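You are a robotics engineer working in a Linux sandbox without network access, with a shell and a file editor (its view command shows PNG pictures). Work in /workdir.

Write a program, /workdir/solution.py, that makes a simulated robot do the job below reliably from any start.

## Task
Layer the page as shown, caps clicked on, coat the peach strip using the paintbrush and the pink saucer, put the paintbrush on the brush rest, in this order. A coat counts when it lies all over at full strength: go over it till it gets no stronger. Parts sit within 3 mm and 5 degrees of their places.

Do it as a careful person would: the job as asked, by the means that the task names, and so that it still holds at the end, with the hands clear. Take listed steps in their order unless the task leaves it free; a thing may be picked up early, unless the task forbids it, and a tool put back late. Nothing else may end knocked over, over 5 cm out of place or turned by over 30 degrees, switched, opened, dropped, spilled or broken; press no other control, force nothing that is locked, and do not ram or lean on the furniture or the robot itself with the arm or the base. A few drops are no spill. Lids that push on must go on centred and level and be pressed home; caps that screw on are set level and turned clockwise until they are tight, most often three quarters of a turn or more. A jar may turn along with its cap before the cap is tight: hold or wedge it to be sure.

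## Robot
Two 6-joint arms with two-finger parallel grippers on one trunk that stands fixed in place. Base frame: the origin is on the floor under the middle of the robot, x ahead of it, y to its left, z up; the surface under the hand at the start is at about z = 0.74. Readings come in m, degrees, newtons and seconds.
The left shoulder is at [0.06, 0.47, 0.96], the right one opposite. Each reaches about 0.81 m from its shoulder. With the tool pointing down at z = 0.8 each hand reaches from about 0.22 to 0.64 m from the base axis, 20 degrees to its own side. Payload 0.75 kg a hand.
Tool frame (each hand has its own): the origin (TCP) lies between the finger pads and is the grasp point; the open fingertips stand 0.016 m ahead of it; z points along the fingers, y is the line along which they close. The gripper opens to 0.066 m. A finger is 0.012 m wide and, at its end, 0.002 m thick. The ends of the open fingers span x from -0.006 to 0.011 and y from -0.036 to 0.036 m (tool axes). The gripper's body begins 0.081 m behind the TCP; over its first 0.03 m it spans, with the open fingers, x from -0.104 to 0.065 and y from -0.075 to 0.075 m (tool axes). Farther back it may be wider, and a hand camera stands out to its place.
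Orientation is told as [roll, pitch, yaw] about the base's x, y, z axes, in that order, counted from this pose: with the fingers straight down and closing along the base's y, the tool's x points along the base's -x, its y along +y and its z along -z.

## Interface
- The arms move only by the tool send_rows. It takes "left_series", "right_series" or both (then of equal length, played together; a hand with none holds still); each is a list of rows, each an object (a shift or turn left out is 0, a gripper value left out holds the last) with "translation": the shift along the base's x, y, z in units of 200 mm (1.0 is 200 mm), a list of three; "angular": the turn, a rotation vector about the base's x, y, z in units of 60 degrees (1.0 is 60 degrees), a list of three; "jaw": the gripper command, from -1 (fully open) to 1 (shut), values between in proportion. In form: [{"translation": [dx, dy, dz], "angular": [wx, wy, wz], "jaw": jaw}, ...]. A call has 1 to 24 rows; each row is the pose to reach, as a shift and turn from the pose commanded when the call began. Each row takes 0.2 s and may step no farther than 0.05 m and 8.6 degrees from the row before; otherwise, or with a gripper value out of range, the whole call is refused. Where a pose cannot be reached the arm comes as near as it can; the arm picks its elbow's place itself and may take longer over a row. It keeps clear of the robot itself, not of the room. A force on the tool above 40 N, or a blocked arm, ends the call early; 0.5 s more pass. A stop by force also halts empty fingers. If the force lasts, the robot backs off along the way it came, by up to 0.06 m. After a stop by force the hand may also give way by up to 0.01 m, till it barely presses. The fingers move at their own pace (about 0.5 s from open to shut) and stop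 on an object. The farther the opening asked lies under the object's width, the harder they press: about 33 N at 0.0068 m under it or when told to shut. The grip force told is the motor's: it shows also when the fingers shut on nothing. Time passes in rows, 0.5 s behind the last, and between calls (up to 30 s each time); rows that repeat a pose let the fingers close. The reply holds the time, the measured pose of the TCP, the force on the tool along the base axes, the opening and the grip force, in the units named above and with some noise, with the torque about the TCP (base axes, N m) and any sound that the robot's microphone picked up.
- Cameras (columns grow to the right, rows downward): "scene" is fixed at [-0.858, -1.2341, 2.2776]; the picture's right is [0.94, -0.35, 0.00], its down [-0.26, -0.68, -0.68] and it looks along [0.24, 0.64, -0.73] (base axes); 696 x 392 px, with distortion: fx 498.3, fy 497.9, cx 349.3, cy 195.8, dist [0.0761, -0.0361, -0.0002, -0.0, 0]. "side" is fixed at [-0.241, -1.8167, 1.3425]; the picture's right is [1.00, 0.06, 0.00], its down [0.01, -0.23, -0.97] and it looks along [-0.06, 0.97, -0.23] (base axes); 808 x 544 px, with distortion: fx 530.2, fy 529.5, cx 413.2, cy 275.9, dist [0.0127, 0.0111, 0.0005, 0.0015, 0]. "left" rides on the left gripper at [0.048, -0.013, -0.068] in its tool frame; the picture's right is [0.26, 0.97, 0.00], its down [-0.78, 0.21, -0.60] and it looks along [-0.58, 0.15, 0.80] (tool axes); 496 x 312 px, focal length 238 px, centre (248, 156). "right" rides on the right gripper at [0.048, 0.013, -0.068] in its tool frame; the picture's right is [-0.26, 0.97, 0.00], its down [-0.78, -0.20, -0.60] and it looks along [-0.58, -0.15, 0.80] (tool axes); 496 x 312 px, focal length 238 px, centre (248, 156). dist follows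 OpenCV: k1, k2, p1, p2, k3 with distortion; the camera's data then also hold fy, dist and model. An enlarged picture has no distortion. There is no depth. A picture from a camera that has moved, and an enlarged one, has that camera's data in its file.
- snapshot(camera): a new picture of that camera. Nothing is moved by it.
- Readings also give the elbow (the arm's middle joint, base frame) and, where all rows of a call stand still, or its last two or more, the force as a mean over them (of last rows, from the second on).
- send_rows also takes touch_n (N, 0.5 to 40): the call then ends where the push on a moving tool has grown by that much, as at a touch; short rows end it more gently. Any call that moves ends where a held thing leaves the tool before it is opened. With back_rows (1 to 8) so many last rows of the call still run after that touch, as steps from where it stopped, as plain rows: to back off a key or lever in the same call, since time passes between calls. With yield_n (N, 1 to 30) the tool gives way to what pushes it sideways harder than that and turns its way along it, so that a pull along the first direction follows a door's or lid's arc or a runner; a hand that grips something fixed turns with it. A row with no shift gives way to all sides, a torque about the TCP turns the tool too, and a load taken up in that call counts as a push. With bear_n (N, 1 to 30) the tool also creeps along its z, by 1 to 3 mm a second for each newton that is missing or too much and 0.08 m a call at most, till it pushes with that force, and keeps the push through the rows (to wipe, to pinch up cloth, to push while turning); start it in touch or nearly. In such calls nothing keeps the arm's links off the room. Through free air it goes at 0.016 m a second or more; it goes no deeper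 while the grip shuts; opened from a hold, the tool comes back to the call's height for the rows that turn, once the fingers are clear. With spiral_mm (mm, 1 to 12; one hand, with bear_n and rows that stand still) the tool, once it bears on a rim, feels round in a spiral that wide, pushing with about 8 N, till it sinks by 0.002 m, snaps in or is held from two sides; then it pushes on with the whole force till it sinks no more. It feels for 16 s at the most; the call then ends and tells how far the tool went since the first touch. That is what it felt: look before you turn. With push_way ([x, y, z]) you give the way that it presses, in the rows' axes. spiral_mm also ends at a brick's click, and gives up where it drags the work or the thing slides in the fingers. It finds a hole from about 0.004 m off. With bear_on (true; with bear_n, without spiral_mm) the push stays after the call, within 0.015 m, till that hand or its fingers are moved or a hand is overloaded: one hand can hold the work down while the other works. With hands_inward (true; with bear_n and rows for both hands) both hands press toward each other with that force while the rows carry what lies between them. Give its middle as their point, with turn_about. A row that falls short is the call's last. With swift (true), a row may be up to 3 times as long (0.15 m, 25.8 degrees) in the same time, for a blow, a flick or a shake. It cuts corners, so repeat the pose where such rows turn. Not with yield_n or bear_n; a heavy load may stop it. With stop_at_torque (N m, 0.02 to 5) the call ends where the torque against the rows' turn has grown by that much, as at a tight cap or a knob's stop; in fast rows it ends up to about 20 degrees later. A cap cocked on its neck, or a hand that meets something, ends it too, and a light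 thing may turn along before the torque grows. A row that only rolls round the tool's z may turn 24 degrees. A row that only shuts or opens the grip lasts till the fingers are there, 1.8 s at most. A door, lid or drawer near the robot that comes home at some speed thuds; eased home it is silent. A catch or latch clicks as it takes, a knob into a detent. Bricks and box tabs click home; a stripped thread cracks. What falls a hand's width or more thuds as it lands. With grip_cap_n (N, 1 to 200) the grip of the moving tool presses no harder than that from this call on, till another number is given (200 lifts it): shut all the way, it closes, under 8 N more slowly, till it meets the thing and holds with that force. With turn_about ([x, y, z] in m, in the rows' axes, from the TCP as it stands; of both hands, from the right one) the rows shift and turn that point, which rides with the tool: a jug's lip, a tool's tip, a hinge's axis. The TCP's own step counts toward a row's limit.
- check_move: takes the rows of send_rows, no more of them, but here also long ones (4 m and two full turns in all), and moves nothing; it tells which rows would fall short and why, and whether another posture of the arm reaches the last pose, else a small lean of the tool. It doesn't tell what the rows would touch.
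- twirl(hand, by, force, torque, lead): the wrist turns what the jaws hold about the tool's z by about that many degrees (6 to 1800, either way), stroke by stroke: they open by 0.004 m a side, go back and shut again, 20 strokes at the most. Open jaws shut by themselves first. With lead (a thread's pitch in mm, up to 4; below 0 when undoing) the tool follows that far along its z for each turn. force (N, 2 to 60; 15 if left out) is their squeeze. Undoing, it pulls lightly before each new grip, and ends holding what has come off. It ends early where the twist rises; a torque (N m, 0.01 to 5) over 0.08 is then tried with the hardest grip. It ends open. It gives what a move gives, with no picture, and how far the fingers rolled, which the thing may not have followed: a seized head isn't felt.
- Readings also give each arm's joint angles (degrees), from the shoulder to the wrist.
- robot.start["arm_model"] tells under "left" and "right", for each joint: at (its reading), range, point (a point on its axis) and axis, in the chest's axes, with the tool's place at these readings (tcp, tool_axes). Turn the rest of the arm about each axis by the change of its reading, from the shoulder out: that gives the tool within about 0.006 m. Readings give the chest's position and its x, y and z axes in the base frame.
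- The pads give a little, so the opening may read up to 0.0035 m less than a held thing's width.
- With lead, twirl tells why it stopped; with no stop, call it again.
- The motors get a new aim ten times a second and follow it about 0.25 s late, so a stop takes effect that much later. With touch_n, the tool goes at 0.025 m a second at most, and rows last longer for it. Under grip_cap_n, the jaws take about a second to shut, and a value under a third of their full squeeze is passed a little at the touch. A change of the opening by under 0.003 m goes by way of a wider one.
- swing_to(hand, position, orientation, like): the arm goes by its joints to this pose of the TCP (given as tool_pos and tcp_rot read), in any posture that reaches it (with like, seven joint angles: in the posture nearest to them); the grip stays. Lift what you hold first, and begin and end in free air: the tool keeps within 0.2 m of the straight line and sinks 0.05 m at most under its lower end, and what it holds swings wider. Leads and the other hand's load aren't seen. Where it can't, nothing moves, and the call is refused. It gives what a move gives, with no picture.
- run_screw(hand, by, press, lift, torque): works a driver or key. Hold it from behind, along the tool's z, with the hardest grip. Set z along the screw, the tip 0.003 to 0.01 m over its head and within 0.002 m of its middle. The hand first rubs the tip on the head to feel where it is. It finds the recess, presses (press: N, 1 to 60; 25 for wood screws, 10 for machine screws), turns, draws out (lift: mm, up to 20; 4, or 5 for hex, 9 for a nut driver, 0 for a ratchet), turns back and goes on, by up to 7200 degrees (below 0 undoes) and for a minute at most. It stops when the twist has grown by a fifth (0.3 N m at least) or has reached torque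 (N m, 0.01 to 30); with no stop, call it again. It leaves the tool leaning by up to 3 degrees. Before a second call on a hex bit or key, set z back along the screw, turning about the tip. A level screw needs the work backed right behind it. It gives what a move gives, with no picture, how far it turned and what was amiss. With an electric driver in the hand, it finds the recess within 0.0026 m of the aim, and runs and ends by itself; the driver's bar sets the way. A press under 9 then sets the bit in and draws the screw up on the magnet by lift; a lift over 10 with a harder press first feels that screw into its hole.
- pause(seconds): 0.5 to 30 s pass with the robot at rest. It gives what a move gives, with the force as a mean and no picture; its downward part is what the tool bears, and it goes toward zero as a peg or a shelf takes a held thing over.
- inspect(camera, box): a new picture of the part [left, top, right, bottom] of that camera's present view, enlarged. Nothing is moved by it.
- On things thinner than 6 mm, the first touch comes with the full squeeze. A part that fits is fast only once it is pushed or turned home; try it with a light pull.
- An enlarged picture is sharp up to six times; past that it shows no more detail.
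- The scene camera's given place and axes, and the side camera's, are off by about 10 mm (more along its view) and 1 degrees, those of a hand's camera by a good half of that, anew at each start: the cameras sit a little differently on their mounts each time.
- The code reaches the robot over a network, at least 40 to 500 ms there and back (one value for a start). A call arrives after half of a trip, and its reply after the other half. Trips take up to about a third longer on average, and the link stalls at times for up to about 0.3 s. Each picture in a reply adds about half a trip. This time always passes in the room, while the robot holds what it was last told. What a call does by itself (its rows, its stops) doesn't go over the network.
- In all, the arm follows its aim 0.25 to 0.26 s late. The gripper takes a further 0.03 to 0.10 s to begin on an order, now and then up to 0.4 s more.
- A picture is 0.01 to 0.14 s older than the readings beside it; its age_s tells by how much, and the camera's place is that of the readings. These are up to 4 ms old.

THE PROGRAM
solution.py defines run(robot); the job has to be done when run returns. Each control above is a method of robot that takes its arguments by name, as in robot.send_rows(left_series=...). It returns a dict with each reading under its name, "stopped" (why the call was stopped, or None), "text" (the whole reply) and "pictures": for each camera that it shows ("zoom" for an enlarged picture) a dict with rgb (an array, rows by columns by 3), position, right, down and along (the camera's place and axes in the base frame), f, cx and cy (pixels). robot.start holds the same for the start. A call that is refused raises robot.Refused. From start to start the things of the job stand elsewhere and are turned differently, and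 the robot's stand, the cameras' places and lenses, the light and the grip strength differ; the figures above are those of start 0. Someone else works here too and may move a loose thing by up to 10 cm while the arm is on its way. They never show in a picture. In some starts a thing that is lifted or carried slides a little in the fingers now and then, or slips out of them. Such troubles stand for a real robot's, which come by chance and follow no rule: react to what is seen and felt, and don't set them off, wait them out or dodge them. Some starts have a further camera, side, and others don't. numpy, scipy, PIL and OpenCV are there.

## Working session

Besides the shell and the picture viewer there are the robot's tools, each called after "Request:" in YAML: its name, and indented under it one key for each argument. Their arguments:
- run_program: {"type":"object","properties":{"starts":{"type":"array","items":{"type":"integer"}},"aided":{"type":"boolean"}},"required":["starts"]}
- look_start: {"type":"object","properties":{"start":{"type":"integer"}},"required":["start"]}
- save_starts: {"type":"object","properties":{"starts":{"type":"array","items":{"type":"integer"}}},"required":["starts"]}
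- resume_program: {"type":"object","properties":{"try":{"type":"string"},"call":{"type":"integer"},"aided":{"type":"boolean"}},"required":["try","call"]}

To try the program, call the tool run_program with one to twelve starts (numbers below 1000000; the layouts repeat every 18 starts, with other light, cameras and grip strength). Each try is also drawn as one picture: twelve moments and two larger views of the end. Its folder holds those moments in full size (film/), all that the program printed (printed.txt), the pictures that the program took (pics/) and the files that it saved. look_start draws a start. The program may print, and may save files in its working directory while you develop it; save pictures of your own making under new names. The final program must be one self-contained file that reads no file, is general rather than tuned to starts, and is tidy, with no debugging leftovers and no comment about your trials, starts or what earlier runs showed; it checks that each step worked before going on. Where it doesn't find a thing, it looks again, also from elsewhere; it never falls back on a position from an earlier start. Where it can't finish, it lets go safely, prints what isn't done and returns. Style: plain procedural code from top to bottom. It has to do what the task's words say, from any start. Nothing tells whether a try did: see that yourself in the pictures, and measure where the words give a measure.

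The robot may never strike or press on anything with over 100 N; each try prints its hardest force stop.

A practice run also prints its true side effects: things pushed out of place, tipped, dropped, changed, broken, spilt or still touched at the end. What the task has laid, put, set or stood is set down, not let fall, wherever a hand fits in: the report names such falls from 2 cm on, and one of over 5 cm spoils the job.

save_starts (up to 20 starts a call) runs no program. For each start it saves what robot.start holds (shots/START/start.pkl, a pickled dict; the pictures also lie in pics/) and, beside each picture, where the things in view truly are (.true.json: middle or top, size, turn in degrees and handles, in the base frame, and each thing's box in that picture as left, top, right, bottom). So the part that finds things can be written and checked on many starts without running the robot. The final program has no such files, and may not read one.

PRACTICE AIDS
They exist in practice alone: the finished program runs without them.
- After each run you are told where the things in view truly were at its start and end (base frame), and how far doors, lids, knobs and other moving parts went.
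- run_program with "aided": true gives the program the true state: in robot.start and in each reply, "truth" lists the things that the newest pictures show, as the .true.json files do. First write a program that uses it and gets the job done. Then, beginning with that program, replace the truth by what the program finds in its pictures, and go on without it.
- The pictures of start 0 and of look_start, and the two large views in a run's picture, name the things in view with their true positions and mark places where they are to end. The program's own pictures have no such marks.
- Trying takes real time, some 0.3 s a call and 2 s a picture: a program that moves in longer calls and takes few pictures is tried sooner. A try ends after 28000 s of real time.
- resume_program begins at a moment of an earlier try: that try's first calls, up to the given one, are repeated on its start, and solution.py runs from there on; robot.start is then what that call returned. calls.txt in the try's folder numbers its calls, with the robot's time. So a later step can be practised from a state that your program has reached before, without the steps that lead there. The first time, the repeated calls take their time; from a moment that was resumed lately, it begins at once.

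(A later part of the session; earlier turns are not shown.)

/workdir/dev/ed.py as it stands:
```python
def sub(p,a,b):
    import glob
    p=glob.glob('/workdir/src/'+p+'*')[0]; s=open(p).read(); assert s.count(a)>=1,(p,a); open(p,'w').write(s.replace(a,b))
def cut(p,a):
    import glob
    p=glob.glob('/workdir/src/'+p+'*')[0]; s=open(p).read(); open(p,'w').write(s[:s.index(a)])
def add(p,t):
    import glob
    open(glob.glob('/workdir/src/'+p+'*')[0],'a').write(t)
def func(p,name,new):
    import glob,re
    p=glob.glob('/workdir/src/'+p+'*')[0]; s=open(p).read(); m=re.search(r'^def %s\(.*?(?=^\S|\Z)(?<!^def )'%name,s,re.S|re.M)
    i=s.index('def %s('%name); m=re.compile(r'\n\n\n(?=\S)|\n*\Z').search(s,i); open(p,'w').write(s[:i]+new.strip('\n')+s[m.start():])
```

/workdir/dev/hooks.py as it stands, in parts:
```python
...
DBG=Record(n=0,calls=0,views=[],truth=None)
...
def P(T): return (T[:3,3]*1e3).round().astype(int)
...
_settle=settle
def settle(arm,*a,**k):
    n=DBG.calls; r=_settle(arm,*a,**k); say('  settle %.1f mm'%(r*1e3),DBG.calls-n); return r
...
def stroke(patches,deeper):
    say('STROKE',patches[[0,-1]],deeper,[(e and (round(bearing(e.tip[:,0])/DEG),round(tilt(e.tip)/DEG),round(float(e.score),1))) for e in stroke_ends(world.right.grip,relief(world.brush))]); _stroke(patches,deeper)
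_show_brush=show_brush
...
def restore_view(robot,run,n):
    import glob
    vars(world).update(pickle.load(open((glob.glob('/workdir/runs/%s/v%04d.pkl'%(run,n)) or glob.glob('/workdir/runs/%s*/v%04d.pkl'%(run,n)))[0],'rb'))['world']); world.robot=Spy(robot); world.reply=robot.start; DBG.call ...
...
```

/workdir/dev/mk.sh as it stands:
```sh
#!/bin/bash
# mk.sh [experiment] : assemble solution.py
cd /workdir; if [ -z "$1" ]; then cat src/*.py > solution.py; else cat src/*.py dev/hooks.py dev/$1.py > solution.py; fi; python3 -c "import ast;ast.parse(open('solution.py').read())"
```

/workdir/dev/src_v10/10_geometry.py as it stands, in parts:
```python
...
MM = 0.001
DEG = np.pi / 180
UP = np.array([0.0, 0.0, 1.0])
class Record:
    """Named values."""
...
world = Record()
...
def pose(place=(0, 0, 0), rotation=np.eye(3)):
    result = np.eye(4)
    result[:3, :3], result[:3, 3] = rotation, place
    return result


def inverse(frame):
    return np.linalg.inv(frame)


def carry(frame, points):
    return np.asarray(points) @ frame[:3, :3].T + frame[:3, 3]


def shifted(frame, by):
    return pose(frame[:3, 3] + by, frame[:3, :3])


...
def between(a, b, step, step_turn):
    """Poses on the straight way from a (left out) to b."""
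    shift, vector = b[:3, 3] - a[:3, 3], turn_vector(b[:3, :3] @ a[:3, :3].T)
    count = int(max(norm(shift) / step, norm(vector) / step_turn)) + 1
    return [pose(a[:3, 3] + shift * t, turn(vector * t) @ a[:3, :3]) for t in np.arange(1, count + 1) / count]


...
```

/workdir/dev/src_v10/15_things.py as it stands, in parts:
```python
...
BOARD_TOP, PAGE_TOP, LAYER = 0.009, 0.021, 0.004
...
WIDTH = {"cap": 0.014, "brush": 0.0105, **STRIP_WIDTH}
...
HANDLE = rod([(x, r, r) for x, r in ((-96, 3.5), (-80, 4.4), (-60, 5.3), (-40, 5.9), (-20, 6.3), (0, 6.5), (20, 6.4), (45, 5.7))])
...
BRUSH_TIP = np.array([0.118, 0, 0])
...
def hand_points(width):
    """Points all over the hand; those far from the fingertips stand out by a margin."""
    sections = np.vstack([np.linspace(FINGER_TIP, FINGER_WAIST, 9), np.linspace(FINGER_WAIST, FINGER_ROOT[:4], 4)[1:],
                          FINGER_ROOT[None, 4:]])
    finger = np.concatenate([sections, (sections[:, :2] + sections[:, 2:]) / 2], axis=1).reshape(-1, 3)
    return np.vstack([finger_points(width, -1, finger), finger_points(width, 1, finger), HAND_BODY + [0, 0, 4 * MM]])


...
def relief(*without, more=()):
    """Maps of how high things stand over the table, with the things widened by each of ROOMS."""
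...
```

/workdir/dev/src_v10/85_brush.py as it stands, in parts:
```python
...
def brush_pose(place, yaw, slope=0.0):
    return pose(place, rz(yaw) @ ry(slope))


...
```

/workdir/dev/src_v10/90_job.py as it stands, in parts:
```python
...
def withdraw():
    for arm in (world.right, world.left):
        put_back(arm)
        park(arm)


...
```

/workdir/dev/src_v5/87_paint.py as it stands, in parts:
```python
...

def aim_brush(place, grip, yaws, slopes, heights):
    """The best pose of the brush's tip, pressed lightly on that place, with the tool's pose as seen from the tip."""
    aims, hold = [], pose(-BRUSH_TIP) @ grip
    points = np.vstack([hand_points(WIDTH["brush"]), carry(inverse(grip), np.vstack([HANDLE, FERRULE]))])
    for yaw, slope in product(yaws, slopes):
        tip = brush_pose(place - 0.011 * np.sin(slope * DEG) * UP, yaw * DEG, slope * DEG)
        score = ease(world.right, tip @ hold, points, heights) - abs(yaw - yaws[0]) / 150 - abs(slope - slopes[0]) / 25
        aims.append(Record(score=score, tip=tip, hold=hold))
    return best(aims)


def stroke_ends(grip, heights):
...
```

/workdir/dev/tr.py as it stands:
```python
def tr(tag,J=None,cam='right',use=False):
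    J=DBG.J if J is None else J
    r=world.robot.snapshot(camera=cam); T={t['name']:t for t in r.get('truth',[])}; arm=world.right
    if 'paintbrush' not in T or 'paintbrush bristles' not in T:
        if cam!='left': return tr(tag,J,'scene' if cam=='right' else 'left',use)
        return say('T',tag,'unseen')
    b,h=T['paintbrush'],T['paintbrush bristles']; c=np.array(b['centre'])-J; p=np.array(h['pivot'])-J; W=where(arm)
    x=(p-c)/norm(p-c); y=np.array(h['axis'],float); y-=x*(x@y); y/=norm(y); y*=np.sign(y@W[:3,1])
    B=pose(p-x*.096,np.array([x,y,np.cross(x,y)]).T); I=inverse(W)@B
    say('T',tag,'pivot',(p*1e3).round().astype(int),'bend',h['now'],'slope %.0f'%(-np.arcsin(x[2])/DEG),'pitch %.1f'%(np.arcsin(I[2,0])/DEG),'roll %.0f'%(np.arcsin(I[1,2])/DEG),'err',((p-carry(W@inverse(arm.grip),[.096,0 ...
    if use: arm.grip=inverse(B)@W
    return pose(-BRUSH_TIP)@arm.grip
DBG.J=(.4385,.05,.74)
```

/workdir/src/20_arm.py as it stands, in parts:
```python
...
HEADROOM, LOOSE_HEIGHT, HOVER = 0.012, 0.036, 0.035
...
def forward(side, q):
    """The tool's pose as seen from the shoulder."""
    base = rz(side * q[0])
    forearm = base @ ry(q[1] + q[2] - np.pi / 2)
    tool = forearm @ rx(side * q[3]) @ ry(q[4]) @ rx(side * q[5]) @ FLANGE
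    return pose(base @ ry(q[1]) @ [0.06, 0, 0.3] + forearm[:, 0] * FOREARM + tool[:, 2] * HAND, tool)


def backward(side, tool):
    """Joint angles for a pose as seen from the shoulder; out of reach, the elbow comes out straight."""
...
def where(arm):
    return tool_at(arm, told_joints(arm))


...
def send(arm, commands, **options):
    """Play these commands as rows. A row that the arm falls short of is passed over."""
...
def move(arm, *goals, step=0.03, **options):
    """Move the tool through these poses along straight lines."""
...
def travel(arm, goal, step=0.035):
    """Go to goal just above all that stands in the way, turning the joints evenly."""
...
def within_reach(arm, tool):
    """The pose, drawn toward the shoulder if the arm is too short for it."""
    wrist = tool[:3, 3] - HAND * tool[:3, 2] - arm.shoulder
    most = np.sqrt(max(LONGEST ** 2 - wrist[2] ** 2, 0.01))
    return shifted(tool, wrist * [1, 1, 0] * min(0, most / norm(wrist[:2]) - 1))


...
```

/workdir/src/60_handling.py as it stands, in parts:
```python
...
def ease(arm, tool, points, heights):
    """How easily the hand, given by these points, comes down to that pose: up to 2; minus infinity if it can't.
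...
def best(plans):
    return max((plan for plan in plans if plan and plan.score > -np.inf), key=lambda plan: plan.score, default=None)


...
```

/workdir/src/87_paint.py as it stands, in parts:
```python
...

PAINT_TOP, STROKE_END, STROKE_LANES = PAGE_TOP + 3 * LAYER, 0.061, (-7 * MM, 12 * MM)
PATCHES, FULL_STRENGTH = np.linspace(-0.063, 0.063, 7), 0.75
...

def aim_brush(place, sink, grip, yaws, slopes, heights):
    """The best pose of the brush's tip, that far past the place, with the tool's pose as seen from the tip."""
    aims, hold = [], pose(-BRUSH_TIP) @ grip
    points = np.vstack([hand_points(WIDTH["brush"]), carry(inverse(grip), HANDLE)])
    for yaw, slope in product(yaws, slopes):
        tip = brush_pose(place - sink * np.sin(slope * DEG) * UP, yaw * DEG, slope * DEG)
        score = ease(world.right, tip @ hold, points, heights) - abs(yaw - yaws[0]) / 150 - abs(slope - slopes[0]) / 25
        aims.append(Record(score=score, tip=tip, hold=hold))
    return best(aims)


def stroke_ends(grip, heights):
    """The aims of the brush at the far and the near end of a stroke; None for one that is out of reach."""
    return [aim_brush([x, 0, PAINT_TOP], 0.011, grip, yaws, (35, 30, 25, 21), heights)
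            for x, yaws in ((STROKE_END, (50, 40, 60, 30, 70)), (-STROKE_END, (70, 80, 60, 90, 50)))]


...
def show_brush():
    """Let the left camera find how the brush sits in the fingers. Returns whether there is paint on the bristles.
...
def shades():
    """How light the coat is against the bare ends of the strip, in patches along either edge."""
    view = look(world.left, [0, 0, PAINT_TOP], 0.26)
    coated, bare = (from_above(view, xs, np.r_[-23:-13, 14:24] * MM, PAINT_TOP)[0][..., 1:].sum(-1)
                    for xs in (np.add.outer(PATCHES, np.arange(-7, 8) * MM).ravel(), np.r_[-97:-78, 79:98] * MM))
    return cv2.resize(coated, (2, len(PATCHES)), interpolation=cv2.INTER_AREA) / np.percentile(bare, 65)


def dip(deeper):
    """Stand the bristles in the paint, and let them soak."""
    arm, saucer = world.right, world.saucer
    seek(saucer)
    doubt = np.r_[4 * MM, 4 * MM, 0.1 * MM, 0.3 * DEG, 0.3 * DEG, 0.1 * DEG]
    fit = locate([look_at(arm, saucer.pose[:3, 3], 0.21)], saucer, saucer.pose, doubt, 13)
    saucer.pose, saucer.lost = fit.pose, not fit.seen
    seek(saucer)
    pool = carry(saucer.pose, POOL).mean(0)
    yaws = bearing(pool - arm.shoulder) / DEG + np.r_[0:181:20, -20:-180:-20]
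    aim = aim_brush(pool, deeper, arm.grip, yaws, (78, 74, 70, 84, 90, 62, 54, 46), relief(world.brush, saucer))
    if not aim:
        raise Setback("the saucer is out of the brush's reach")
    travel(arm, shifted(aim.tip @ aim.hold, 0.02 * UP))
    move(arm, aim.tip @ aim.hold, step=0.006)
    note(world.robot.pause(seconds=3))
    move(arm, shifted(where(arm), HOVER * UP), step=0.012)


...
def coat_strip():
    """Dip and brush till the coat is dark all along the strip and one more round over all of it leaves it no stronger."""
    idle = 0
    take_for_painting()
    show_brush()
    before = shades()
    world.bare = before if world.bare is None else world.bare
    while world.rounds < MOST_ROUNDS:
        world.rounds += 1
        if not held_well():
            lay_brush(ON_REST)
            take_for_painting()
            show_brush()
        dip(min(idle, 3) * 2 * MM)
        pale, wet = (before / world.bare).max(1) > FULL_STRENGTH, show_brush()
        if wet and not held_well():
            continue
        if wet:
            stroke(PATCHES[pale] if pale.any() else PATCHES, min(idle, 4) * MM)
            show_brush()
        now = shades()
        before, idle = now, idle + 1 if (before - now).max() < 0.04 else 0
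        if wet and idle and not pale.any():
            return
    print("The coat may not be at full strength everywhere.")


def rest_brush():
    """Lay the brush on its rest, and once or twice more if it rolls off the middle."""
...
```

Request:
resume_program:
  try: "081_start111"
  call: 511
  aided: true

```text
start 111: the program ran to its end; ended at 1070 s after 67 calls; force stops 0; side effects: page brush is still touched; picture: runs/089_start111/film.png
truly, at the start (base frame, m): blue strip middle [0.54, 0.275, 0.763], turned -90.0 degrees; blue strip middle [0.54, -0.1, 0.763], turned -90.0 degrees; black strip middle [0.54, 0.355, 0.763], turned -90.0 degrees; black strip middle [0.54, 0.425, 0.763], turned -90.0 degrees; peach strip middle [0.54, 0.188, 0.763], turned -90.0 degrees; post cap middle [0.555, -0.377, 0.747], turned 3.0 degrees; post cap middle [0.545, -0.157, 0.755], turned 103.0 degrees; post cap middle [0.36, -0.288, 0.746], turned 61.0 degrees; post cap middle [0.416, -0.14, 0.755], turned 175.0 degrees; post cap middle [0.621, -0.222, 0.755], turned -116.0 degrees; paintbrush middle [0.517, -0.187, 0.756], turned -36.0 degrees; pink saucer middle [0.665, -0.299, 0.755], turned 25.0 degrees; brush rest top [0.515, -0.185, 0.765], turned 90.0 degrees; journal with brass posts middle [0.54, 0.05, 0.765], turned -90.0 degrees; brown work board middle [0.54, 0.05, 0.755], turned -90.0 degrees
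truly, at the end (base frame, m): blue strip middle [0.539, 0.091, 0.763], turned -90.0 degrees; blue strip middle [0.54, 0.011, 0.763], turned -90.0 degrees; black strip middle [0.54, 0.091, 0.767], turned -90.0 degrees; black strip middle [0.54, 0.011, 0.767], turned -90.0 degrees; peach strip middle [0.538, 0.051, 0.771], turned -90.0 degrees; post cap middle [0.453, 0.051, 0.78], turned 156.0 degrees; post cap middle [0.625, 0.051, 0.78], turned -13.0 degrees; post cap middle [0.625, 0.011, 0.776], turned 165.0 degrees; post cap middle [0.453, 0.091, 0.776], turned 76.0 degrees; post cap middle [0.625, 0.091, 0.776], turned -177.0 degrees; post cap middle [0.453, 0.011, 0.776], turned -75.0 degrees; paintbrush middle [0.47, -0.097, 0.847], turned 19.0 degrees; pink saucer middle [0.665, -0.298, 0.755], turned 25.0 degrees; brush rest top [0.515, -0.185, 0.765], turned 90.0 degrees; paintbrush bristles middle [0.563, -0.064, 0.812], turned to 0.1 degrees (shut -45.0, open 45.0); journal with brass posts middle [0.539, 0.051, 0.765], turned -90.0 degrees
truly, parts that move: paintbrush bristles turns from -45 (shut) to 45 (open) degrees: 0.1 at the start, -9.9 to 0.1 on the way, 0.1 at the end
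4  7.3]
[541] T [12 -4 39] e [-0.  0.  3.] F [-1.5, -2.3, -0.2] pivot [13  0 49] bend 0.1 slope 30 pitch 44.6 roll -29 err [0.6 3.8 6.8]
[543] T [32 -4 39] e [1. 0. 2.] F [1.1, 0.5, -0.2] pivot [33  1 48] bend 0.1 slope 30 pitch 45.0 roll -29 err [0.5 4.3 6.4]
[545] T [52 -4 39] e [-0.  0.  3.] F [-1.2, -0.7, 0.0] pivot [52  1 48] bend 0.1 slope 30 pitch 44.9 roll -29 err [1.  4.  5.8]
[547] T [ 52 -23  39] e [ 1. -0. -3.] F [1.1, 1.4, 0.1] pivot [ 53 -18  44] bend -0.2 slope 29 pitch 43.5 roll -29 err [0.3 5.  8. ]
[549] T [ 32 -23  39] e [ 0.  1. -3.] F [0.7, 1.1, -1.4] pivot [ 32 -17  44] bend 0.1 slope 29 pitch 43.5 roll -29 err [0.3 4.9 8. ]
[551] T [ 12 -23  39] e [ 0. -0. -3.] F [0.6, 0.4, -0.3] pivot [ 13 -18  45] bend 0.1 slope 29 pitch 43.6 roll -29 err [0.3 5.3 8.4]
[553] T [ -8 -23  39] e [-0. -0. -4.] F [-0.6, -1.2, -1.5] pivot [ -8 -19  43] bend -2.8 slope 30 pitch 44.0 roll -29 err [-0.2  5.1  8. ]
[555] T [-27 -24  39] e [-1.  2. -2.] F [-0.2, 0.2, -0.5] pivot [-29 -17  45] bend 0.1 slope 29 pitch 43.9 roll -29 err [-0.   4.5  8. ]
[557] T [-47 -24  39] e [-0.  0. -2.] F [0.2, 0.0, -1.1] pivot [-48 -19  45] bend 0.1 slope 29 pitch 43.5 roll -29 err [-0.7  4.5  8.2]
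[559] T [-67 -24  39] e [-0.  0. -1.] F [1.0, 0.1, -0.1] pivot [-68 -19  46] bend 0.1 slope 30 pitch 44.2 roll -29 err [-0.5  4.6  7.7]
[561] T [-67  -5  39] e [-0. -0.  1.] F [-2.6, -2.5, -0.1] pivot [-68   0  49] bend 0.1 slope 30 pitch 44.3 roll -29 err [-0.1  5.   8.1]
[563] T [-47  -5  39] e [ 0. -1.  0.] F [-1.9, -3.0, -0.2] pivot [-47  -1  47] bend 0.1 slope 30 pitch 44.3 roll -29 err [-0.3  4.8  7.3]
[565] T [-27  -5  39] e [-0. -1.  1.] F [-0.9, 0.4, 0.6] pivot [-28   0  48] bend 0.1 slope 30 pitch 44.4 roll -29 err [-0.4  5.1  7.7]
[567] T [-8 -4 39] e [-0. -1.  1.] F [-1.6, -2.7, -0.1] pivot [-8  0 48] bend 0.1 slope 29 pitch 43.6 roll -29 err [-0.5  5.4  7.8]
[569] T [12 -4 39] e [-0. -1.  1.] F [-3.9, -3.5, -0.6] pivot [12  0 49] bend 0.1 slope 29 pitch 43.6 roll -29 err [-0.6  5.   8.1]
[571] T [32 -4 39] e [-1. -0.  2.] F [-0.6, -1.2, 0.8] pivot [31  1 49] bend 0.1 slope 30 pitch 44.0 roll -29 err [0.3 4.9 7.9]
[573] T [52 -4 39] e [ 1. -0.  4.] F [-4.2, -5.1, -0.8] pivot [52  2 51] bend 0.1 slope 29 pitch 43.5 roll -29 err [0.1 5.6 8. ]
  [576] sight left True [-0.4  3.1 -0.2  0.3 -0.  -0. ] left [-0.4  3.  -0.2  0.3  0.  -0. ]
[577] SHOWN loaded True grip [-18   1   2] pitch 44.0 roll -30 w 0.0086
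[578]   shades 105/101 102/104 103/103 101/106 95/101 98/98 96/99
```

```bash
cd /workdir; grep -v sight runs/089_start111/printed.txt | head -18 | cut -c1-150
```

```text
[514] SHOWN loaded True grip [-19   1   2] pitch 49.7 roll -30 w 0.0086
[515] T s pivot [  12 -116   69] bend 0.1 slope 24 pitch 49.7 roll -29 err [-0.4  0.4 -1.2]
[517] T hover pivot [ 53 -24  59] bend 0.1 slope 35 pitch 49.9 roll -29 err [ 1.1 -2.4 -0.9]
[519] T [ 52 -23  39] e [0. 1. 4.] F [-2.8, -3.0, 0.9] pivot [ 53 -23  43] bend -8.6 slope 35 pitch 49.8 roll -29 err [ 1.1 -1.9 -0.9]
[521] T [ 32 -23  39] e [-0.  1. -2.] F [3.3, 3.0, -0.8] pivot [ 33 -20  41] bend -9.8 slope 32 pitch 46.6 roll -29 err [1.4 2.2 4. ]
[523] T [ 12 -23  39] e [ 1.  0. -3.] F [2.6, 2.0, -0.3] pivot [ 15 -20  42] bend -7.9 slope 30 pitch 45.0 roll -29 err [1.5 3.1 6.5]
[525] T [ -8 -23  39] e [-0.  0. -3.] F [0.0, -0.4, -1.0] pivot [ -7 -20  43] bend -3.9 slope 30 pitch 44.7 roll -29 err [0.5 3.2 7.1]
[527] T [-27 -24  39] e [ 1.  1. -2.] F [1.8, 2.7, -0.7] pivot [-26 -19  43] bend -2.8 slope 30 pitch 44.9 roll -29 err [0.4 3.6 5.4]
[529] T [-47 -24  39] e [ 1. -1. -2.] F [1.3, 2.3, -0.1] pivot [-45 -20  44] bend -1.5 slope 30 pitch 44.7 roll -29 err [0.7 4.4 7.2]
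[531] T [-67 -24  39] e [ 1.  1. -2.] F [-0.4, 0.6, -0.2] pivot [-66 -20  43] bend -1.7 slope 30 pitch 45.2 roll -29 err [0.9 3.4 6.1]
[533] T [-67  -5  39] e [-2.  0. -0.] F [-1.4, -0.5, -0.1] pivot [-68  -1  46] bend 0.1 slope 31 pitch 44.9 roll -29 err [0.6 4.  7.1]
[535] T [-47  -5  39] e [-1. -1.  0.] F [-1.7, -2.6, 0.8] pivot [-47  -2  47] bend 0.1 slope 30 pitch 44.9 roll -29 err [0.4 3.6 7.1]
[537] T [-27  -5  39] e [-2. -1. -1.] F [-1.1, -0.3, 0.4] pivot [-28  -1  45] bend 0.1 slope 30 pitch 44.8 roll -29 err [0.8 4.4 6.6]
[539] T [-8 -4 39] e [ 0. -2. -0.] F [-2.1, -2.7, 0.2] pivot [-7 -2 46] bend 0.1 slope 30 pitch 44.6 roll -29 err [-0.1  4.4  7.3]
[541] T [12 -4 39] e [-0.  0.  3.] F [-1.5, -2.3, -0.2] pivot [13  0 49] bend 0.1 slope 30 pitch 44.6 roll -29 err [0.6 3.8 6.8]
[543] T [32 -4 39] e [1. 0. 2.] F [1.1, 0.5, -0.2] pivot [33  1 48] bend 0.1 slope 30 pitch 45.0 roll -29 err [0.5 4.3 6.4]
[545] T [52 -4 39] e [-0.  0.  3.] F [-1.2, -0.7, 0.0] pivot [52  1 48] bend 0.1 slope 30 pitch 44.9 roll -29 err [1.  4.  5.8]
[547] T [ 52 -23  39] e [ 1. -0. -3.] F [1.1, 1.4, 0.1] pivot [ 53 -18  44] bend -0.2 slope 29 pitch 43.5 roll -29 err [0.3 5.  8. ]
```

```bash
cd /workdir; cat > dev/x35.py <<'E'
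locate=_locate
def scrub(arm,half,times):
    q=backward(arm.side, shifted(arm.command, -arm.base))
    send(arm,[shifted(forward(arm.side,q+[by*half,0,0,0,0,0]),arm.base) for by in [1,1,-1,-1]*times+[0]])
def run(robot):
    restore_view(robot,'081_start111',511); DBG.deep=0; DBG.J=(.5395,.05,.74)
    arm=world.right; arm.source.grip=arm.grip
    show_brush(); shades()
    far, near = stroke_ends(arm.grip, relief(world.brush))
    tips = [near.tip] + between(near.tip, far.tip, 0.021, 10 * DEG)
    k=0
    for lane in STROKE_LANES:
      for i,tip in enumerate(tips):
        tip=shifted(tip,[0,lane,PAINT_TOP-tip[2,3]-.004-.0004*k]); k+=1
        goal=tip@far.hold; point=[inverse(far.hold)[:3,3]]
        if i==0: travel(arm, shifted(goal, 0.02 * UP))
        move(arm, shifted(goal,.006*UP), step=0.008); e0=(carry(where(arm),point)[0]-tip[:3,3])*1e3
        n=DBG.calls
        for j in range(4):
            if abs(carry(where(arm),point)[0,2]-tip[2,3])<.001: break
            _settle(arm,goal,.55*MM,point,2)
        e=(carry(where(arm),point)[0]-tip[:3,3])*1e3
        tr('%s e0 %s e %s n %d'%(P(tip),e0.round(0),e.round(1),DBG.calls-n),cam='left')
        scrub(arm,.8*DEG,3 if lane<0 else 1); e=(carry(where(arm),point)[0]-tip[:3,3])*1e3
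        tr('   after e %s'%e.round(1),cam='left')
        if i in(1,4): shades()
      move(arm, shifted(where(arm), HOVER * UP), step=0.012); shades()
    show_brush(); shades()
E
cat dev/tr.py dev/x35.py > dev/x35b.py; dev/mk.sh x35b
```

```text
(no output)
```

Request:
resume_program:
  try: "081_start111"
  call: 511
  aided: true

```text
start 111: the program ran to its end; ended at 1144 s after 117 calls; force stops 0; side effects: page brush is still touched; picture: runs/090_start111/film.png
truly, at the start (base frame, m): blue strip middle [0.54, 0.275, 0.763], turned -90.0 degrees; blue strip middle [0.54, -0.1, 0.763], turned -90.0 degrees; black strip middle [0.54, 0.355, 0.763], turned -90.0 degrees; black strip middle [0.54, 0.425, 0.763], turned -90.0 degrees; peach strip middle [0.54, 0.188, 0.763], turned -90.0 degrees; post cap middle [0.555, -0.377, 0.747], turned 3.0 degrees; post cap middle [0.545, -0.157, 0.755], turned 103.0 degrees; post cap middle [0.36, -0.288, 0.746], turned 61.0 degrees; post cap middle [0.416, -0.14, 0.755], turned 175.0 degrees; post cap middle [0.621, -0.222, 0.755], turned -116.0 degrees; paintbrush middle [0.517, -0.187, 0.756], turned -36.0 degrees; pink saucer middle [0.665, -0.299, 0.755], turned 25.0 degrees; brush rest top [0.515, -0.185, 0.765], turned 90.0 degrees; journal with brass posts middle [0.54, 0.05, 0.765], turned -90.0 degrees; brown work board middle [0.54, 0.05, 0.755], turned -90.0 degrees
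truly, at the end (base frame, m): blue strip middle [0.539, 0.091, 0.763], turned -90.0 degrees; blue strip middle [0.54, 0.011, 0.763], turned -90.0 degrees; black strip middle [0.54, 0.091, 0.767], turned -90.0 degrees; black strip middle [0.54, 0.011, 0.767], turned -90.0 degrees; peach strip middle [0.538, 0.051, 0.771], turned -90.0 degrees; post cap middle [0.453, 0.051, 0.78], turned 156.0 degrees; post cap middle [0.625, 0.051, 0.78], turned -13.0 degrees; post cap middle [0.625, 0.011, 0.776], turned 165.0 degrees; post cap middle [0.453, 0.091, 0.776], turned 76.0 degrees; post cap middle [0.625, 0.091, 0.776], turned -177.0 degrees; post cap middle [0.453, 0.011, 0.776], turned -75.0 degrees; paintbrush middle [0.468, -0.097, 0.847], turned 19.0 degrees; pink saucer middle [0.665, -0.298, 0.755], turned 25.0 degrees; brush rest top [0.515, -0.185, 0.765], turned 90.0 degrees; paintbrush bristles middle [0.561, -0.065, 0.811], turned to 0.1 degrees (shut -45.0, open 45.0); journal with brass posts middle [0.539, 0.051, 0.765], turned -90.0 degrees
truly, parts that move: paintbrush bristles turns from -45 (shut) to 45 (open) degrees: 0.1 at the start, -15.1 to 0.1 on the way, 0.1 at the end
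ch 45.8 roll -29 err [-0.2  3.3  4.4]
[567] T [61 -7 27] e0 [-0. -1.  9.] e [-0.1  0.8  0.4] n 2 pivot [ 52 -19  44] bend -1.8 slope 31 pitch 45.8 roll -28 err [0.5 2.8 4.5]
[569] T    after e [-0.3 -3.2 -2.1] pivot [ 50 -22  42] bend -6.0 slope 32 pitch 45.7 roll -29 err [-1.2  3.7  4.7]
[571]   shades 65/100 89/103 95/102 94/102 86/93 78/85 73/89
[576] T [-61  12  26] e0 [-0.  0.  9.] e [-0.1 -0.1  0.7] n 2 pivot [-68  -2  44] bend 0.1 slope 31 pitch 45.6 roll -29 err [-0.2  3.1  4.5]
[578] T    after e [ 0.5 -0.3  0.2] pivot [-66  -2  44] bend 0.1 slope 30 pitch 45.6 roll -29 err [1.1 3.3 5.1]
[582] T [-41  12  26] e0 [-1. -2.  6.] e [-0.4 -0.1  0.6] n 2 pivot [-46  -2  44] bend -1.0 slope 30 pitch 45.4 roll -29 err [1.2 2.9 5.1]
[584] T    after e [ 0.1 -1.9 -1.7] pivot [-46  -4  42] bend -7.0 slope 30 pitch 45.4 roll -29 err [0.7 2.7 5.3]
[585]   shades 74/94 108/101 99/111 104/113 105/111 110/108 108/108
[589] T [-20  12  25] e0 [-1. -1.  6.] e [-1.3  0.7 -0.1] n 2 pivot [-27  -1  43] bend -4.0 slope 31 pitch 45.6 roll -29 err [1.2 2.9 5.2]
[591] T    after e [ 1.9 -4.2 -2. ] pivot [-24  -6  41] bend -10.2 slope 31 pitch 46.0 roll -29 err [1.2 2.7 5. ]
[595] T [ 0 12 25] e0 [-2. -1.  7.] e [-0.7  0.8  0.8] n 2 pivot [-7 -1 43] bend -3.1 slope 31 pitch 46.0 roll -29 err [0.8 2.6 4.7]
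[597] T    after e [ 2.2 -2.2 -0.2] pivot [-4 -3 42] bend -5.6 slope 31 pitch 46.0 roll -29 err [1.  3.6 4.7]
[605] T [20 12 25] e0 [-2.  1.  6.] e [-0.  -0.   0.2] n 6 pivot [13 -1 43] bend -4.6 slope 31 pitch 45.3 roll -28 err [0.3 3.1 5.7]
[607] T    after e [-0.3  1.   0.4] pivot [13  0 43] bend -3.8 slope 31 pitch 45.6 roll -29 err [0.5 3.2 5.5]
[608]   shades 63/99 82/95 77/84 87/81 95/83 98/98 99/98
[612] T [41 12 24] e0 [-1. -0.  8.] e [-1.2  0.5 -0.2] n 2 pivot [31  0 42] bend -7.4 slope 30 pitch 45.3 roll -28 err [0.5 3.5 5.5]
[614] T    after e [ 2.7 -4.1 -2.4] pivot [34 -4 40] bend -12.3 slope 30 pitch 44.7 roll -29 err [-0.2  4.   5.7]
[620] T [61 12 24] e0 [-2. -0. 10.] e [-0.9  0.3 -0.7] n 4 pivot [51  0 41] bend -8.6 slope 30 pitch 45.1 roll -29 err [0.3 3.4 5.3]
[622] T    after e [ 4.8 -6.5 -1.4] pivot [56 -6 40] bend -10.4 slope 31 pitch 45.1 roll -29 err [-0.1  4.1  5.1]
[624]   shades 65/101 89/103 95/101 95/100 89/90 78/82 65/83
  [626] sight left True [-1.2  2.8 -0.3  0.2  0.1  0.1] left [-1.2  2.7 -0.3  0.2  0.1  0.1]
[627] SHOWN loaded True grip [-18   1   2] pitch 44.8 roll -30 w 0.0086
[628]   shades 64/98 87/101 94/100 95/99 95/98 100/96 99/95
```

```bash
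cd /workdir; grep -v sight runs/090_start111/printed.txt | sed 's/ roll.*//' | cut -c1-150
```

```text
[514] SHOWN loaded True grip [-19   1   2] pitch 49.7
[515]   shades 105/101 103/104 105/103 105/106 99/103 103/100 103/101
[522] T [-61  -7  29] e0 [0. 2. 9.] e [-0.8 -0.4 -1. ] n 4 pivot [-66 -26  40] bend -14.3 slope 34 pitch 49.2
[524] T    after e [ 5.2 -3.3 -0.5] pivot [-62 -28  42] bend -10.4 slope 33 pitch 48.4
[528] T [-41  -7  29] e0 [ 1. -0.  5.] e [-0.9  1.   0.8] n 2 pivot [-46 -23  43] bend -7.2 slope 33 pitch 48.1
[530] T    after e [ 3.6 -5.2 -2.6] pivot [-43 -28  41] bend -10.4 slope 32 pitch 47.3
[531]   shades 54/99 96/105 95/105 108/108 101/105 105/102 105/103
[534] T [-20  -7  28] e0 [-1. -1.  5.] e [ 0.1 -0.5  0.6] n 1 pivot [-26 -23  44] bend -2.8 slope 33 pitch 47.3
[536] T    after e [ 1.4 -0.2  1. ] pivot [-25 -23  44] bend -0.8 slope 33 pitch 47.4
[542] T [ 0 -7 28] e0 [-1. -0.  7.] e [0.1 0.4 0.1] n 4 pivot [ -6 -22  43] bend -5.6 slope 32 pitch 47.0
[544] T    after e [ 2.4 -6.7 -3.3] pivot [ -5 -27  41] bend -10.7 slope 32 pitch 46.3
[548] T [20 -7 27] e0 [-0. -1.  6.] e [-0.3  1.   0.2] n 2 pivot [ 12 -20  44] bend -0.7 slope 31 pitch 45.9
[550] T    after e [-0.3  0.8  0. ] pivot [ 13 -19  44] bend 0.1 slope 32 pitch 46.3
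[551]   shades 66/100 83/100 81/95 75/96 88/99 101/100 101/100
[561] T [41 -7 27] e0 [-0.  1.  7.] e [-0.3 -0.4 -2.7] n 8 pivot [ 31 -20  41] bend -10.2 slope 32 pitch 46.0
[563] T    after e [-0.4  1.6 -1. ] pivot [ 31 -18  43] bend -4.9 slope 31 pitch 45.8
[567] T [61 -7 27] e0 [-0. -1.  9.] e [-0.1  0.8  0.4] n 2 pivot [ 52 -19  44] bend -1.8 slope 31 pitch 45.8
[569] T    after e [-0.3 -3.2 -2.1] pivot [ 50 -22  42] bend -6.0 slope 32 pitch 45.7
[571]   shades 65/100 89/103 95/102 94/102 86/93 78/85 73/89
[576] T [-61  12  26] e0 [-0.  0.  9.] e [-0.1 -0.1  0.7] n 2 pivot [-68  -2  44] bend 0.1 slope 31 pitch 45.6
[578] T    after e [ 0.5 -0.3  0.2] pivot [-66  -2  44] bend 0.1 slope 30 pitch 45.6
[582] T [-41  12  26] e0 [-1. -2.  6.] e [-0.4 -0.1  0.6] n 2 pivot [-46  -2  44] bend -1.0 slope 30 pitch 45.4
[584] T    after e [ 0.1 -1.9 -1.7] pivot [-46  -4  42] bend -7.0 slope 30 pitch 45.4
[585]   shades 74/94 108/101 99/111 104/113 105/111 110/108 108/108
[589] T [-20  12  25] e0 [-1. -1.  6.] e [-1.3  0.7 -0.1] n 2 pivot [-27  -1  43] bend -4.0 slope 31 pitch 45.6
[591] T    after e [ 1.9 -4.2 -2. ] pivot [-24  -6  41] bend -10.2 slope 31 pitch 46.0
[595] T [ 0 12 25] e0 [-2. -1.  7.] e [-0.7  0.8  0.8] n 2 pivot [-7 -1 43] bend -3.1 slope 31 pitch 46.0
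[597] T    after e [ 2.2 -2.2 -0.2] pivot [-4 -3 42] bend -5.6 slope 31 pitch 46.0
[605] T [20 12 25] e0 [-2.  1.  6.] e [-0.  -0.   0.2] n 6 pivot [13 -1 43] bend -4.6 slope 31 pitch 45.3
[607] T    after e [-0.3  1.   0.4] pivot [13  0 43] bend -3.8 slope 31 pitch 45.6
[608]   shades 63/99 82/95 77/84 87/81 95/83 98/98 99/98
[612] T [41 12 24] e0 [-1. -0.  8.] e [-1.2  0.5 -0.2] n 2 pivot [31  0 42] bend -7.4 slope 30 pitch 45.3
[614] T    after e [ 2.7 -4.1 -2.4] pivot [34 -4 40] bend -12.3 slope 30 pitch 44.7
[620] T [61 12 24] e0 [-2. -0. 10.] e [-0.9  0.3 -0.7] n 4 pivot [51  0 41] bend -8.6 slope 30 pitch 45.1
[622] T    after e [ 4.8 -6.5 -1.4] pivot [56 -6 40] bend -10.4 slope 31 pitch 45.1
[624]   shades 65/101 89/103 95/101 95/100 89/90 78/82 65/83
[627] SHOWN loaded True grip [-18   1   2] pitch 44.8
[628]   shades 64/98 87/101 94/100 95/99 95/98 100/96 99/95
```

```bash
cd /workdir/dev; python3 - <<'E'
from ed import *
sub('87','''PAINT_TOP, STROKE_END, STROKE_LANES = PAGE_TOP + 3 * LAYER, 0.061, (-7 * MM, 12 * MM)''','''PAINT_TOP, STROKE_END, STROKE_LANES, STROKE_SWING = PAGE_TOP + 3 * LAYER, 0.056, (-11 * MM, 11 * MM), 0.8 * DEG''')
func('87','aim_brush','''
def aim_brush(place, grip, yaws, slopes, heights):
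    """The best pose of the brush's tip at that place, with the tool's pose as seen from the tip."""
    aims, hold = [], pose(-BRUSH_TIP) @ grip
    points = np.vstack([hand_points(WIDTH["brush"]), carry(inverse(grip), HANDLE)])
    for yaw, slope in product(yaws, slopes):
        tip = brush_pose(place, yaw * DEG, slope * DEG)
        score = ease(world.right, tip @ hold, points, heights) - abs(yaw - yaws[0]) / 150 - abs(slope - slopes[0]) / 25
        aims.append(Record(score=score, tip=tip, hold=hold))
    return best(aims)
''')
sub('87','aim_brush([x, 0, PAINT_TOP], 0.011, grip,','aim_brush([x, 0, PAINT_TOP - 4 * MM], grip,')
sub('87','aim_brush(pool, deeper, arm.grip,','aim_brush(pool - deeper * UP, arm.grip,')
sub('87','"""The aims of the brush at the far and the near end of a stroke; None','"""The aims of the brush at the far and the near end of the strip; None')
func('87','stroke','''
def stroke(chosen, deeper):
    """Brush the chosen patches, up one side of the strip and down the other.

    The strokes come from the shoulder's swing alone, which keeps them level. The brush gives way
    between the pads, so each patch is taken a little deeper than the one before.
    """
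    arm = world.right
    far, near = stroke_ends(arm.grip, relief(world.brush))
    tips = list(enumerate([near.tip] + between(near.tip, far.tip, 2 * STROKE_END / (len(PATCHES) - 1.5), np.pi)))
    tips = [shifted(tip, [0, STROKE_LANES[side], -deeper]) for side, way in enumerate((1, -1)) for patch, tip in tips[::way] if chosen[patch, side]]
    travel(arm, within_reach(arm, shifted(tips[0] @ far.hold, 0.02 * UP)))
    for count, tip in enumerate(tips):
        goal = within_reach(arm, shifted(tip @ far.hold, -count * 0.3 * MM * UP))
        move(arm, shifted(goal, 6 * MM * UP), step=0.012)
        settle(arm, goal, 0.7 * MM, [inverse(far.hold)[:3, 3]], 3)
        q = backward(arm.side, shifted(arm.command, -arm.base))
        send(arm, [shifted(forward(arm.side, q + np.eye(6)[0] * way * STROKE_SWING), arm.base) for way in (1, 1, -1, -1) * 3 + (0,)])
    move(arm, shifted(where(arm), HOVER * UP), step=0.012)
''')
sub('87','(before / world.bare).max(1) > FULL_STRENGTH','before / world.bare > FULL_STRENGTH')
sub('87','stroke(PATCHES[pale] if pale.any() else PATCHES, min(idle, 4) * MM)','stroke(pale if pale.any() else ~pale, min(idle, 4) * MM)')
E
sed -i "s/say('STROKE',patches\[\[0,-1\]\],deeper/say('STROKE',patches.sum(),deeper/" hooks.py
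cat tr.py > x36.py; cat >> x36.py <<'E'
locate=_locate
def run(robot):
    restore_view(robot,'081_start111',511); DBG.deep=0; DBG.J=(.5395,.05,.74); DBG.tr=tr
    arm=world.right; arm.source.grip=arm.grip
    global take_for_painting
    old=take_for_painting
    def take_for_painting():
        if not arm.held: old()
    coat_strip(); rest_brush(); withdraw()
E
./mk.sh x36
```

```text
(no output)
```

Request:
resume_program:
  try: "081_start111"
  call: 511
  aided: true

```text
start 111: the program ran to its end; ended at 1828 s after 428 calls; force stops 0; side effects: none; picture: runs/091_start111/film.png
truly, at the start (base frame, m): blue strip middle [0.54, 0.275, 0.763], turned -90.0 degrees; blue strip middle [0.54, -0.1, 0.763], turned -90.0 degrees; black strip middle [0.54, 0.355, 0.763], turned -90.0 degrees; black strip middle [0.54, 0.425, 0.763], turned -90.0 degrees; peach strip middle [0.54, 0.188, 0.763], turned -90.0 degrees; post cap middle [0.555, -0.377, 0.747], turned 3.0 degrees; post cap middle [0.545, -0.157, 0.755], turned 103.0 degrees; post cap middle [0.36, -0.288, 0.746], turned 61.0 degrees; post cap middle [0.416, -0.14, 0.755], turned 175.0 degrees; post cap middle [0.621, -0.222, 0.755], turned -116.0 degrees; paintbrush middle [0.517, -0.187, 0.756], turned -36.0 degrees; pink saucer middle [0.665, -0.299, 0.755], turned 25.0 degrees; brush rest top [0.515, -0.185, 0.765], turned 90.0 degrees; journal with brass posts middle [0.54, 0.05, 0.765], turned -90.0 degrees; brown work board middle [0.54, 0.05, 0.755], turned -90.0 degrees
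truly, at the end (base frame, m): blue strip middle [0.539, 0.091, 0.763], turned -90.0 degrees; blue strip middle [0.54, 0.011, 0.763], turned -90.0 degrees; black strip middle [0.54, 0.091, 0.767], turned -90.0 degrees; black strip middle [0.54, 0.011, 0.767], turned -90.0 degrees; peach strip middle [0.538, 0.051, 0.771], turned -90.0 degrees; post cap middle [0.453, 0.051, 0.78], turned 156.0 degrees; post cap middle [0.625, 0.051, 0.78], turned -13.0 degrees; post cap middle [0.625, 0.011, 0.776], turned 165.0 degrees; post cap middle [0.453, 0.091, 0.776], turned 76.0 degrees; post cap middle [0.625, 0.091, 0.776], turned -177.0 degrees; post cap middle [0.453, 0.011, 0.776], turned -75.0 degrees; paintbrush middle [0.515, -0.183, 0.771], turned 0.0 degrees; pink saucer middle [0.665, -0.298, 0.755], turned 25.0 degrees; brush rest top [0.515, -0.185, 0.765], turned 90.0 degrees
truly, parts that move: paintbrush bristles turns from -45 (shut) to 45 (open) degrees: 0.1 at the start, -15.4 to 0.1 on the way, 0.1 at the end
   69] bend 0.1 slope 23 pitch 45.3 roll -30 err [ 0.1 -1.1 -2.1]
[796]   shades 64/100 61/64 58/56 56/58 52/55 62/59 60/58
  [806] sight left True [-0.5  2.4 -0.2  0.2  0.   0. ] left [-0.5  2.3 -0.2  0.2  0.   0. ]
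[807] SHOWN loaded True grip [-24   2   3] pitch 45.3 roll -30 w 0.0086
[808] T shown pivot [  14 -119   68] bend 0.1 slope 25 pitch 45.1 roll -30 err [-3.6 -1.5  1.7]
[808] STROKE 1 0.0 [(50, 30, 1.8), (70, 35, 2.0)]
[813]   settle 0.4 mm 3
  [817] sight left True [-1.   2.2 -0.2  0.2  0.1  0.1] left [-1.   2.1 -0.2  0.2  0.1  0.1]
[818] SHOWN loaded True grip [-19   1   2] pitch 44.9 roll -30 w 0.0086
[819] T shown pivot [   8 -119   70] bend 0.1 slope 25 pitch 45.4 roll -30 err [-0.1 -0.9 -2.4]
[820]   shades 64/100 61/64 58/56 56/58 52/55 62/59 60/58
  [830] sight left True [-0.6  2.2 -0.2  0.2  0.1  0. ] left [-0.6  2.1 -0.2  0.2  0.1  0. ]
[831] SHOWN loaded True grip [-20   1   2] pitch 45.2 roll -30 w 0.0086
[832] T shown pivot [  12 -119   67] bend 0.1 slope 25 pitch 45.3 roll -30 err [-0.  -1.2 -1.6]
[832] STROKE 1 0.001 [(50, 30, 1.8), (70, 35, 2.0)]
[837]   settle 1.0 mm 3
  [841] sight left True [-0.4  2.1 -0.2  0.2  0.  -0. ] left [-0.4  2.1 -0.2  0.2  0.  -0. ]
[842] SHOWN loaded True grip [-19   1   3] pitch 41.1 roll -30 w 0.0086
[843] T shown pivot [  13 -118   72] bend 0.1 slope 22 pitch 42.1 roll -29 err [ 0.4 -1.5 -2.8]
[844]   shades 63/60 61/58 58/56 56/58 52/55 62/59 60/58
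  [854] sight left True [-0.6  2.1 -0.1  0.2  0.1  0. ] left [-0.6  2.  -0.1  0.2  0.1  0. ]
[855] SHOWN loaded True grip [-20   2   3] pitch 41.5 roll -30 w 0.0086
[856] T shown pivot [  12 -118   65] bend 0.1 slope 26 pitch 42.0 roll -29 err [ 0.  -1.9 -1.8]
[856] STROKE 14 0.0 [(60, 30, 1.7), (70, 35, 2.0)]
[861]   settle 1.4 mm 3
[866]   settle 0.7 mm 3
[871]   settle 1.4 mm 3
[876]   settle 1.2 mm 3
[881]   settle 1.2 mm 3
[886]   settle 1.5 mm 3
[891]   settle 1.1 mm 3
[896]   settle 0.5 mm 3
[901]   settle 0.8 mm 3
[906]   settle 1.2 mm 3
[911]   settle 0.8 mm 3
[916]   settle 1.1 mm 3
[921]   settle 1.1 mm 3
[924]   settle 0.1 mm 1
  [928] sight left True [-0.8  2.  -0.2  0.2  0.1  0. ] left [-0.9  1.9 -0.2  0.2  0.1  0. ]
[929] SHOWN loaded True grip [-19   2   3] pitch 35.7 roll -30 w 0.0086
[930] T shown pivot [  17 -117   76] bend 0.1 slope 19 pitch 35.5 roll -28 err [ 0.4 -1.  -1.9]
[931]   shades 64/60 61/58 58/56 56/58 52/55 62/59 60/58
[932]   settle 1.7 mm 0
  [933] let go [ -43.2 -233.6   35.7] F [-2.5, -1.2, 3.4] None w 0.0086 23.2
```

```bash
cd /workdir; grep -v "sight\|settle\|loc " runs/091_start111/printed.txt | cut -c1-150; grep settle runs/091_start111/printed.txt | awk '{printf "%s/%s ",$3,$5}'
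```

```text
[514] SHOWN loaded True grip [-19   1   2] pitch 49.7 roll -30 w 0.0086
[515] T shown pivot [  12 -116   69] bend 0.1 slope 24 pitch 49.7 roll -29 err [-0.4  0.2 -1.6]
[516]   shades 104/101 102/103 104/103 105/105 98/102 102/100 102/100
[527] SHOWN loaded True grip [-18   1   2] pitch 50.0 roll -30 w 0.0086
[528] T shown pivot [  10 -117   65] bend 0.1 slope 26 pitch 50.3 roll -28 err [-0.3 -0.6 -1.5]
[528] STROKE 14 0.0 [(60, 35, 1.9), (70, 35, 2.0)]
[599] SHOWN loaded True grip [-19   1   2] pitch 43.6 roll -30 w 0.0086
[600] T shown pivot [  16 -117   77] bend 0.1 slope 19 pitch 44.2 roll -28 err [-0.7 -1.1 -2.1]
[601]   shades 64/100 61/100 64/98 98/99 92/96 96/85 96/59
[612] SHOWN loaded True grip [-18   1   2] pitch 43.6 roll -30 w 0.0086
[613] T shown pivot [  10 -116   66] bend 0.1 slope 25 pitch 43.9 roll -28 err [-0.9 -0.4 -2.4]
[613] STROKE 10 0.0 [(60, 30, 1.7), (70, 35, 2.0)]
[664] SHOWN loaded True grip [-18   2   3] pitch 38.4 roll -30 w 0.0086
[665] T shown pivot [  16 -118   75] bend 0.1 slope 20 pitch 38.7 roll -29 err [-0.1 -1.5 -1.7]
[666]   shades 64/100 61/100 57/97 56/95 52/59 69/59 96/59
[676] SHOWN loaded True grip [-17   2   3] pitch 38.6 roll -30 w 0.0086
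[677] T shown pivot [  12 -118   67] bend 0.1 slope 25 pitch 38.9 roll -28 err [-0.4 -1.5 -2.1]
[677] STROKE 5 0.0 [(50, 25, 1.6), (70, 35, 2.0)]
[705] SHOWN loaded True grip [-18   2   3] pitch 35.1 roll -30 w 0.0086
[706] T shown pivot [  15 -118   73] bend 0.1 slope 22 pitch 35.8 roll -29 err [-0.4 -1.1 -1.8]
[707]   shades 63/100 60/98 57/95 56/95 51/59 62/59 60/58
  [709] let go [ -40.7 -232.9   35.1] F [-0.2, -1.3, 1.5] None w 0.0086 22.6
[714] TAKE right brush [ -24 -236   30] tilt 0 yaw 0 pitch 50 w 0.03 score 3.85
[721]   held 0.011 [-1.6 -0.3  2.   0.4 -0.3 -0.3]
[725] SHOWN loaded True grip [-19   2   3] pitch 49.6 roll -30 w 0.0086
[726] T shown pivot [  15 -121   72] bend 0.1 slope 26 pitch 50.8 roll -32 err [ 0.8 -1.2 -1.9]
[737] SHOWN loaded True grip [-19   1   2] pitch 50.6 roll -30 w 0.0086
[738] T shown pivot [  12 -120   69] bend 0.1 slope 26 pitch 51.1 roll -32 err [-0.2 -1.3 -1.7]
[738] STROKE 4 0.0 [(60, 35, 1.9), (70, 35, 2.0)]
[762] SHOWN loaded True grip [-18   1   2] pitch 47.8 roll -30 w 0.0086
[763] T shown pivot [  14 -118   74] bend 0.1 slope 21 pitch 47.2 roll -30 err [ 1.4 -0.7 -0.8]
[764]   shades 64/100 61/98 57/86 56/58 52/55 62/59 60/58
[775] SHOWN loaded True grip [-19   1   2] pitch 47.2 roll -30 w 0.0086
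[776] T shown pivot [  14 -118   67] bend 0.1 slope 25 pitch 47.6 roll -30 err [-0.4 -1.1 -1.4]
[776] STROKE 3 0.0 [(60, 35, 1.8), (70, 35, 2.0)]
[794] SHOWN loaded True grip [-19   1   3] pitch 44.9 roll -30 w 0.0086
[795] T shown pivot [  13 -117   69] bend 0.1 slope 23 pitch 45.3 roll -30 err [ 0.1 -1.1 -2.1]
[796]   shades 64/100 61/64 58/56 56/58 52/55 62/59 60/58
[807] SHOWN loaded True grip [-24   2   3] pitch 45.3 roll -30 w 0.0086
[808] T shown pivot [  14 -119   68] bend 0.1 slope 25 pitch 45.1 roll -30 err [-3.6 -1.5  1.7]
[808] STROKE 1 0.0 [(50, 30, 1.8), (70, 35, 2.0)]
[818] SHOWN loaded True grip [-19   1   2] pitch 44.9 roll -30 w 0.0086
[819] T shown pivot [   8 -119   70] bend 0.1 slope 25 pitch 45.4 roll -30 err [-0.1 -0.9 -2.4]
[820]   shades 64/100 61/64 58/56 56/58 52/55 62/59 60/58
[831] SHOWN loaded True grip [-20   1   2] pitch 45.2 roll -30 w 0.0086
[832] T shown pivot [  12 -119   67] bend 0.1 slope 25 pitch 45.3 roll -30 err [-0.  -1.2 -1.6]
[832] STROKE 1 0.001 [(50, 30, 1.8), (70, 35, 2.0)]
[842] SHOWN loaded True grip [-19   1   3] pitch 41.1 roll -30 w 0.0086
[843] T shown pivot [  13 -118   72] bend 0.1 slope 22 pitch 42.1 roll -29 err [ 0.4 -1.5 -2.8]
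[844]   shades 63/60 61/58 58/56 56/58 52/55 62/59 60/58
[855] SHOWN loaded True grip [-20   2   3] pitch 41.5 roll -30 w 0.0086
[856] T shown pivot [  12 -118   65] bend 0.1 slope 26 pitch 42.0 roll -29 err [ 0.  -1.9 -1.8]
[856] STROKE 14 0.0 [(60, 30, 1.7), (70, 35, 2.0)]
[929] SHOWN loaded True grip [-19   2   3] pitch 35.7 roll -30 w 0.0086
[930] T shown pivot [  17 -117   76] bend 0.1 slope 19 pitch 35.5 roll -28 err [ 0.4 -1.  -1.9]
[931]   shades 64/60 61/58 58/56 56/58 52/55 62/59 60/58
  [933] let go [ -43.2 -233.6   35.7] F [-2.5, -1.2, 3.4] None w 0.0086 23.2
0.7/3 0.8/3 1.8/3 0.7/2 0.7/3 1.7/3 1.1/3 1.1/3 0.6/2 0.3/2 0.6/2 1.1/3 0.3/3 0.9/3 1.5/3 1.0/3 0.7/3 0.4/2 0.7/2 1.2/3 0.3/3 3.1/3 0.6/1 1.8/3 0.6/2 1.2/3 0.3/2 2.4/3 0.8/3 1.2/0 1.1/0 0.3/2 0.5/3 0.7/2 0.5/3 1.0/3 0.9/3 2.0/3 0.5/1 0.4/3 1.0/3 1.4/3 0.7/3 1.4/3 1.2/3 1.2/3 1.5/3 1.1/3 0.5/3 0.8/3 1.2/3 0.8/3 1.1/3 1.1/3 0.1/1 1.7/0 
```

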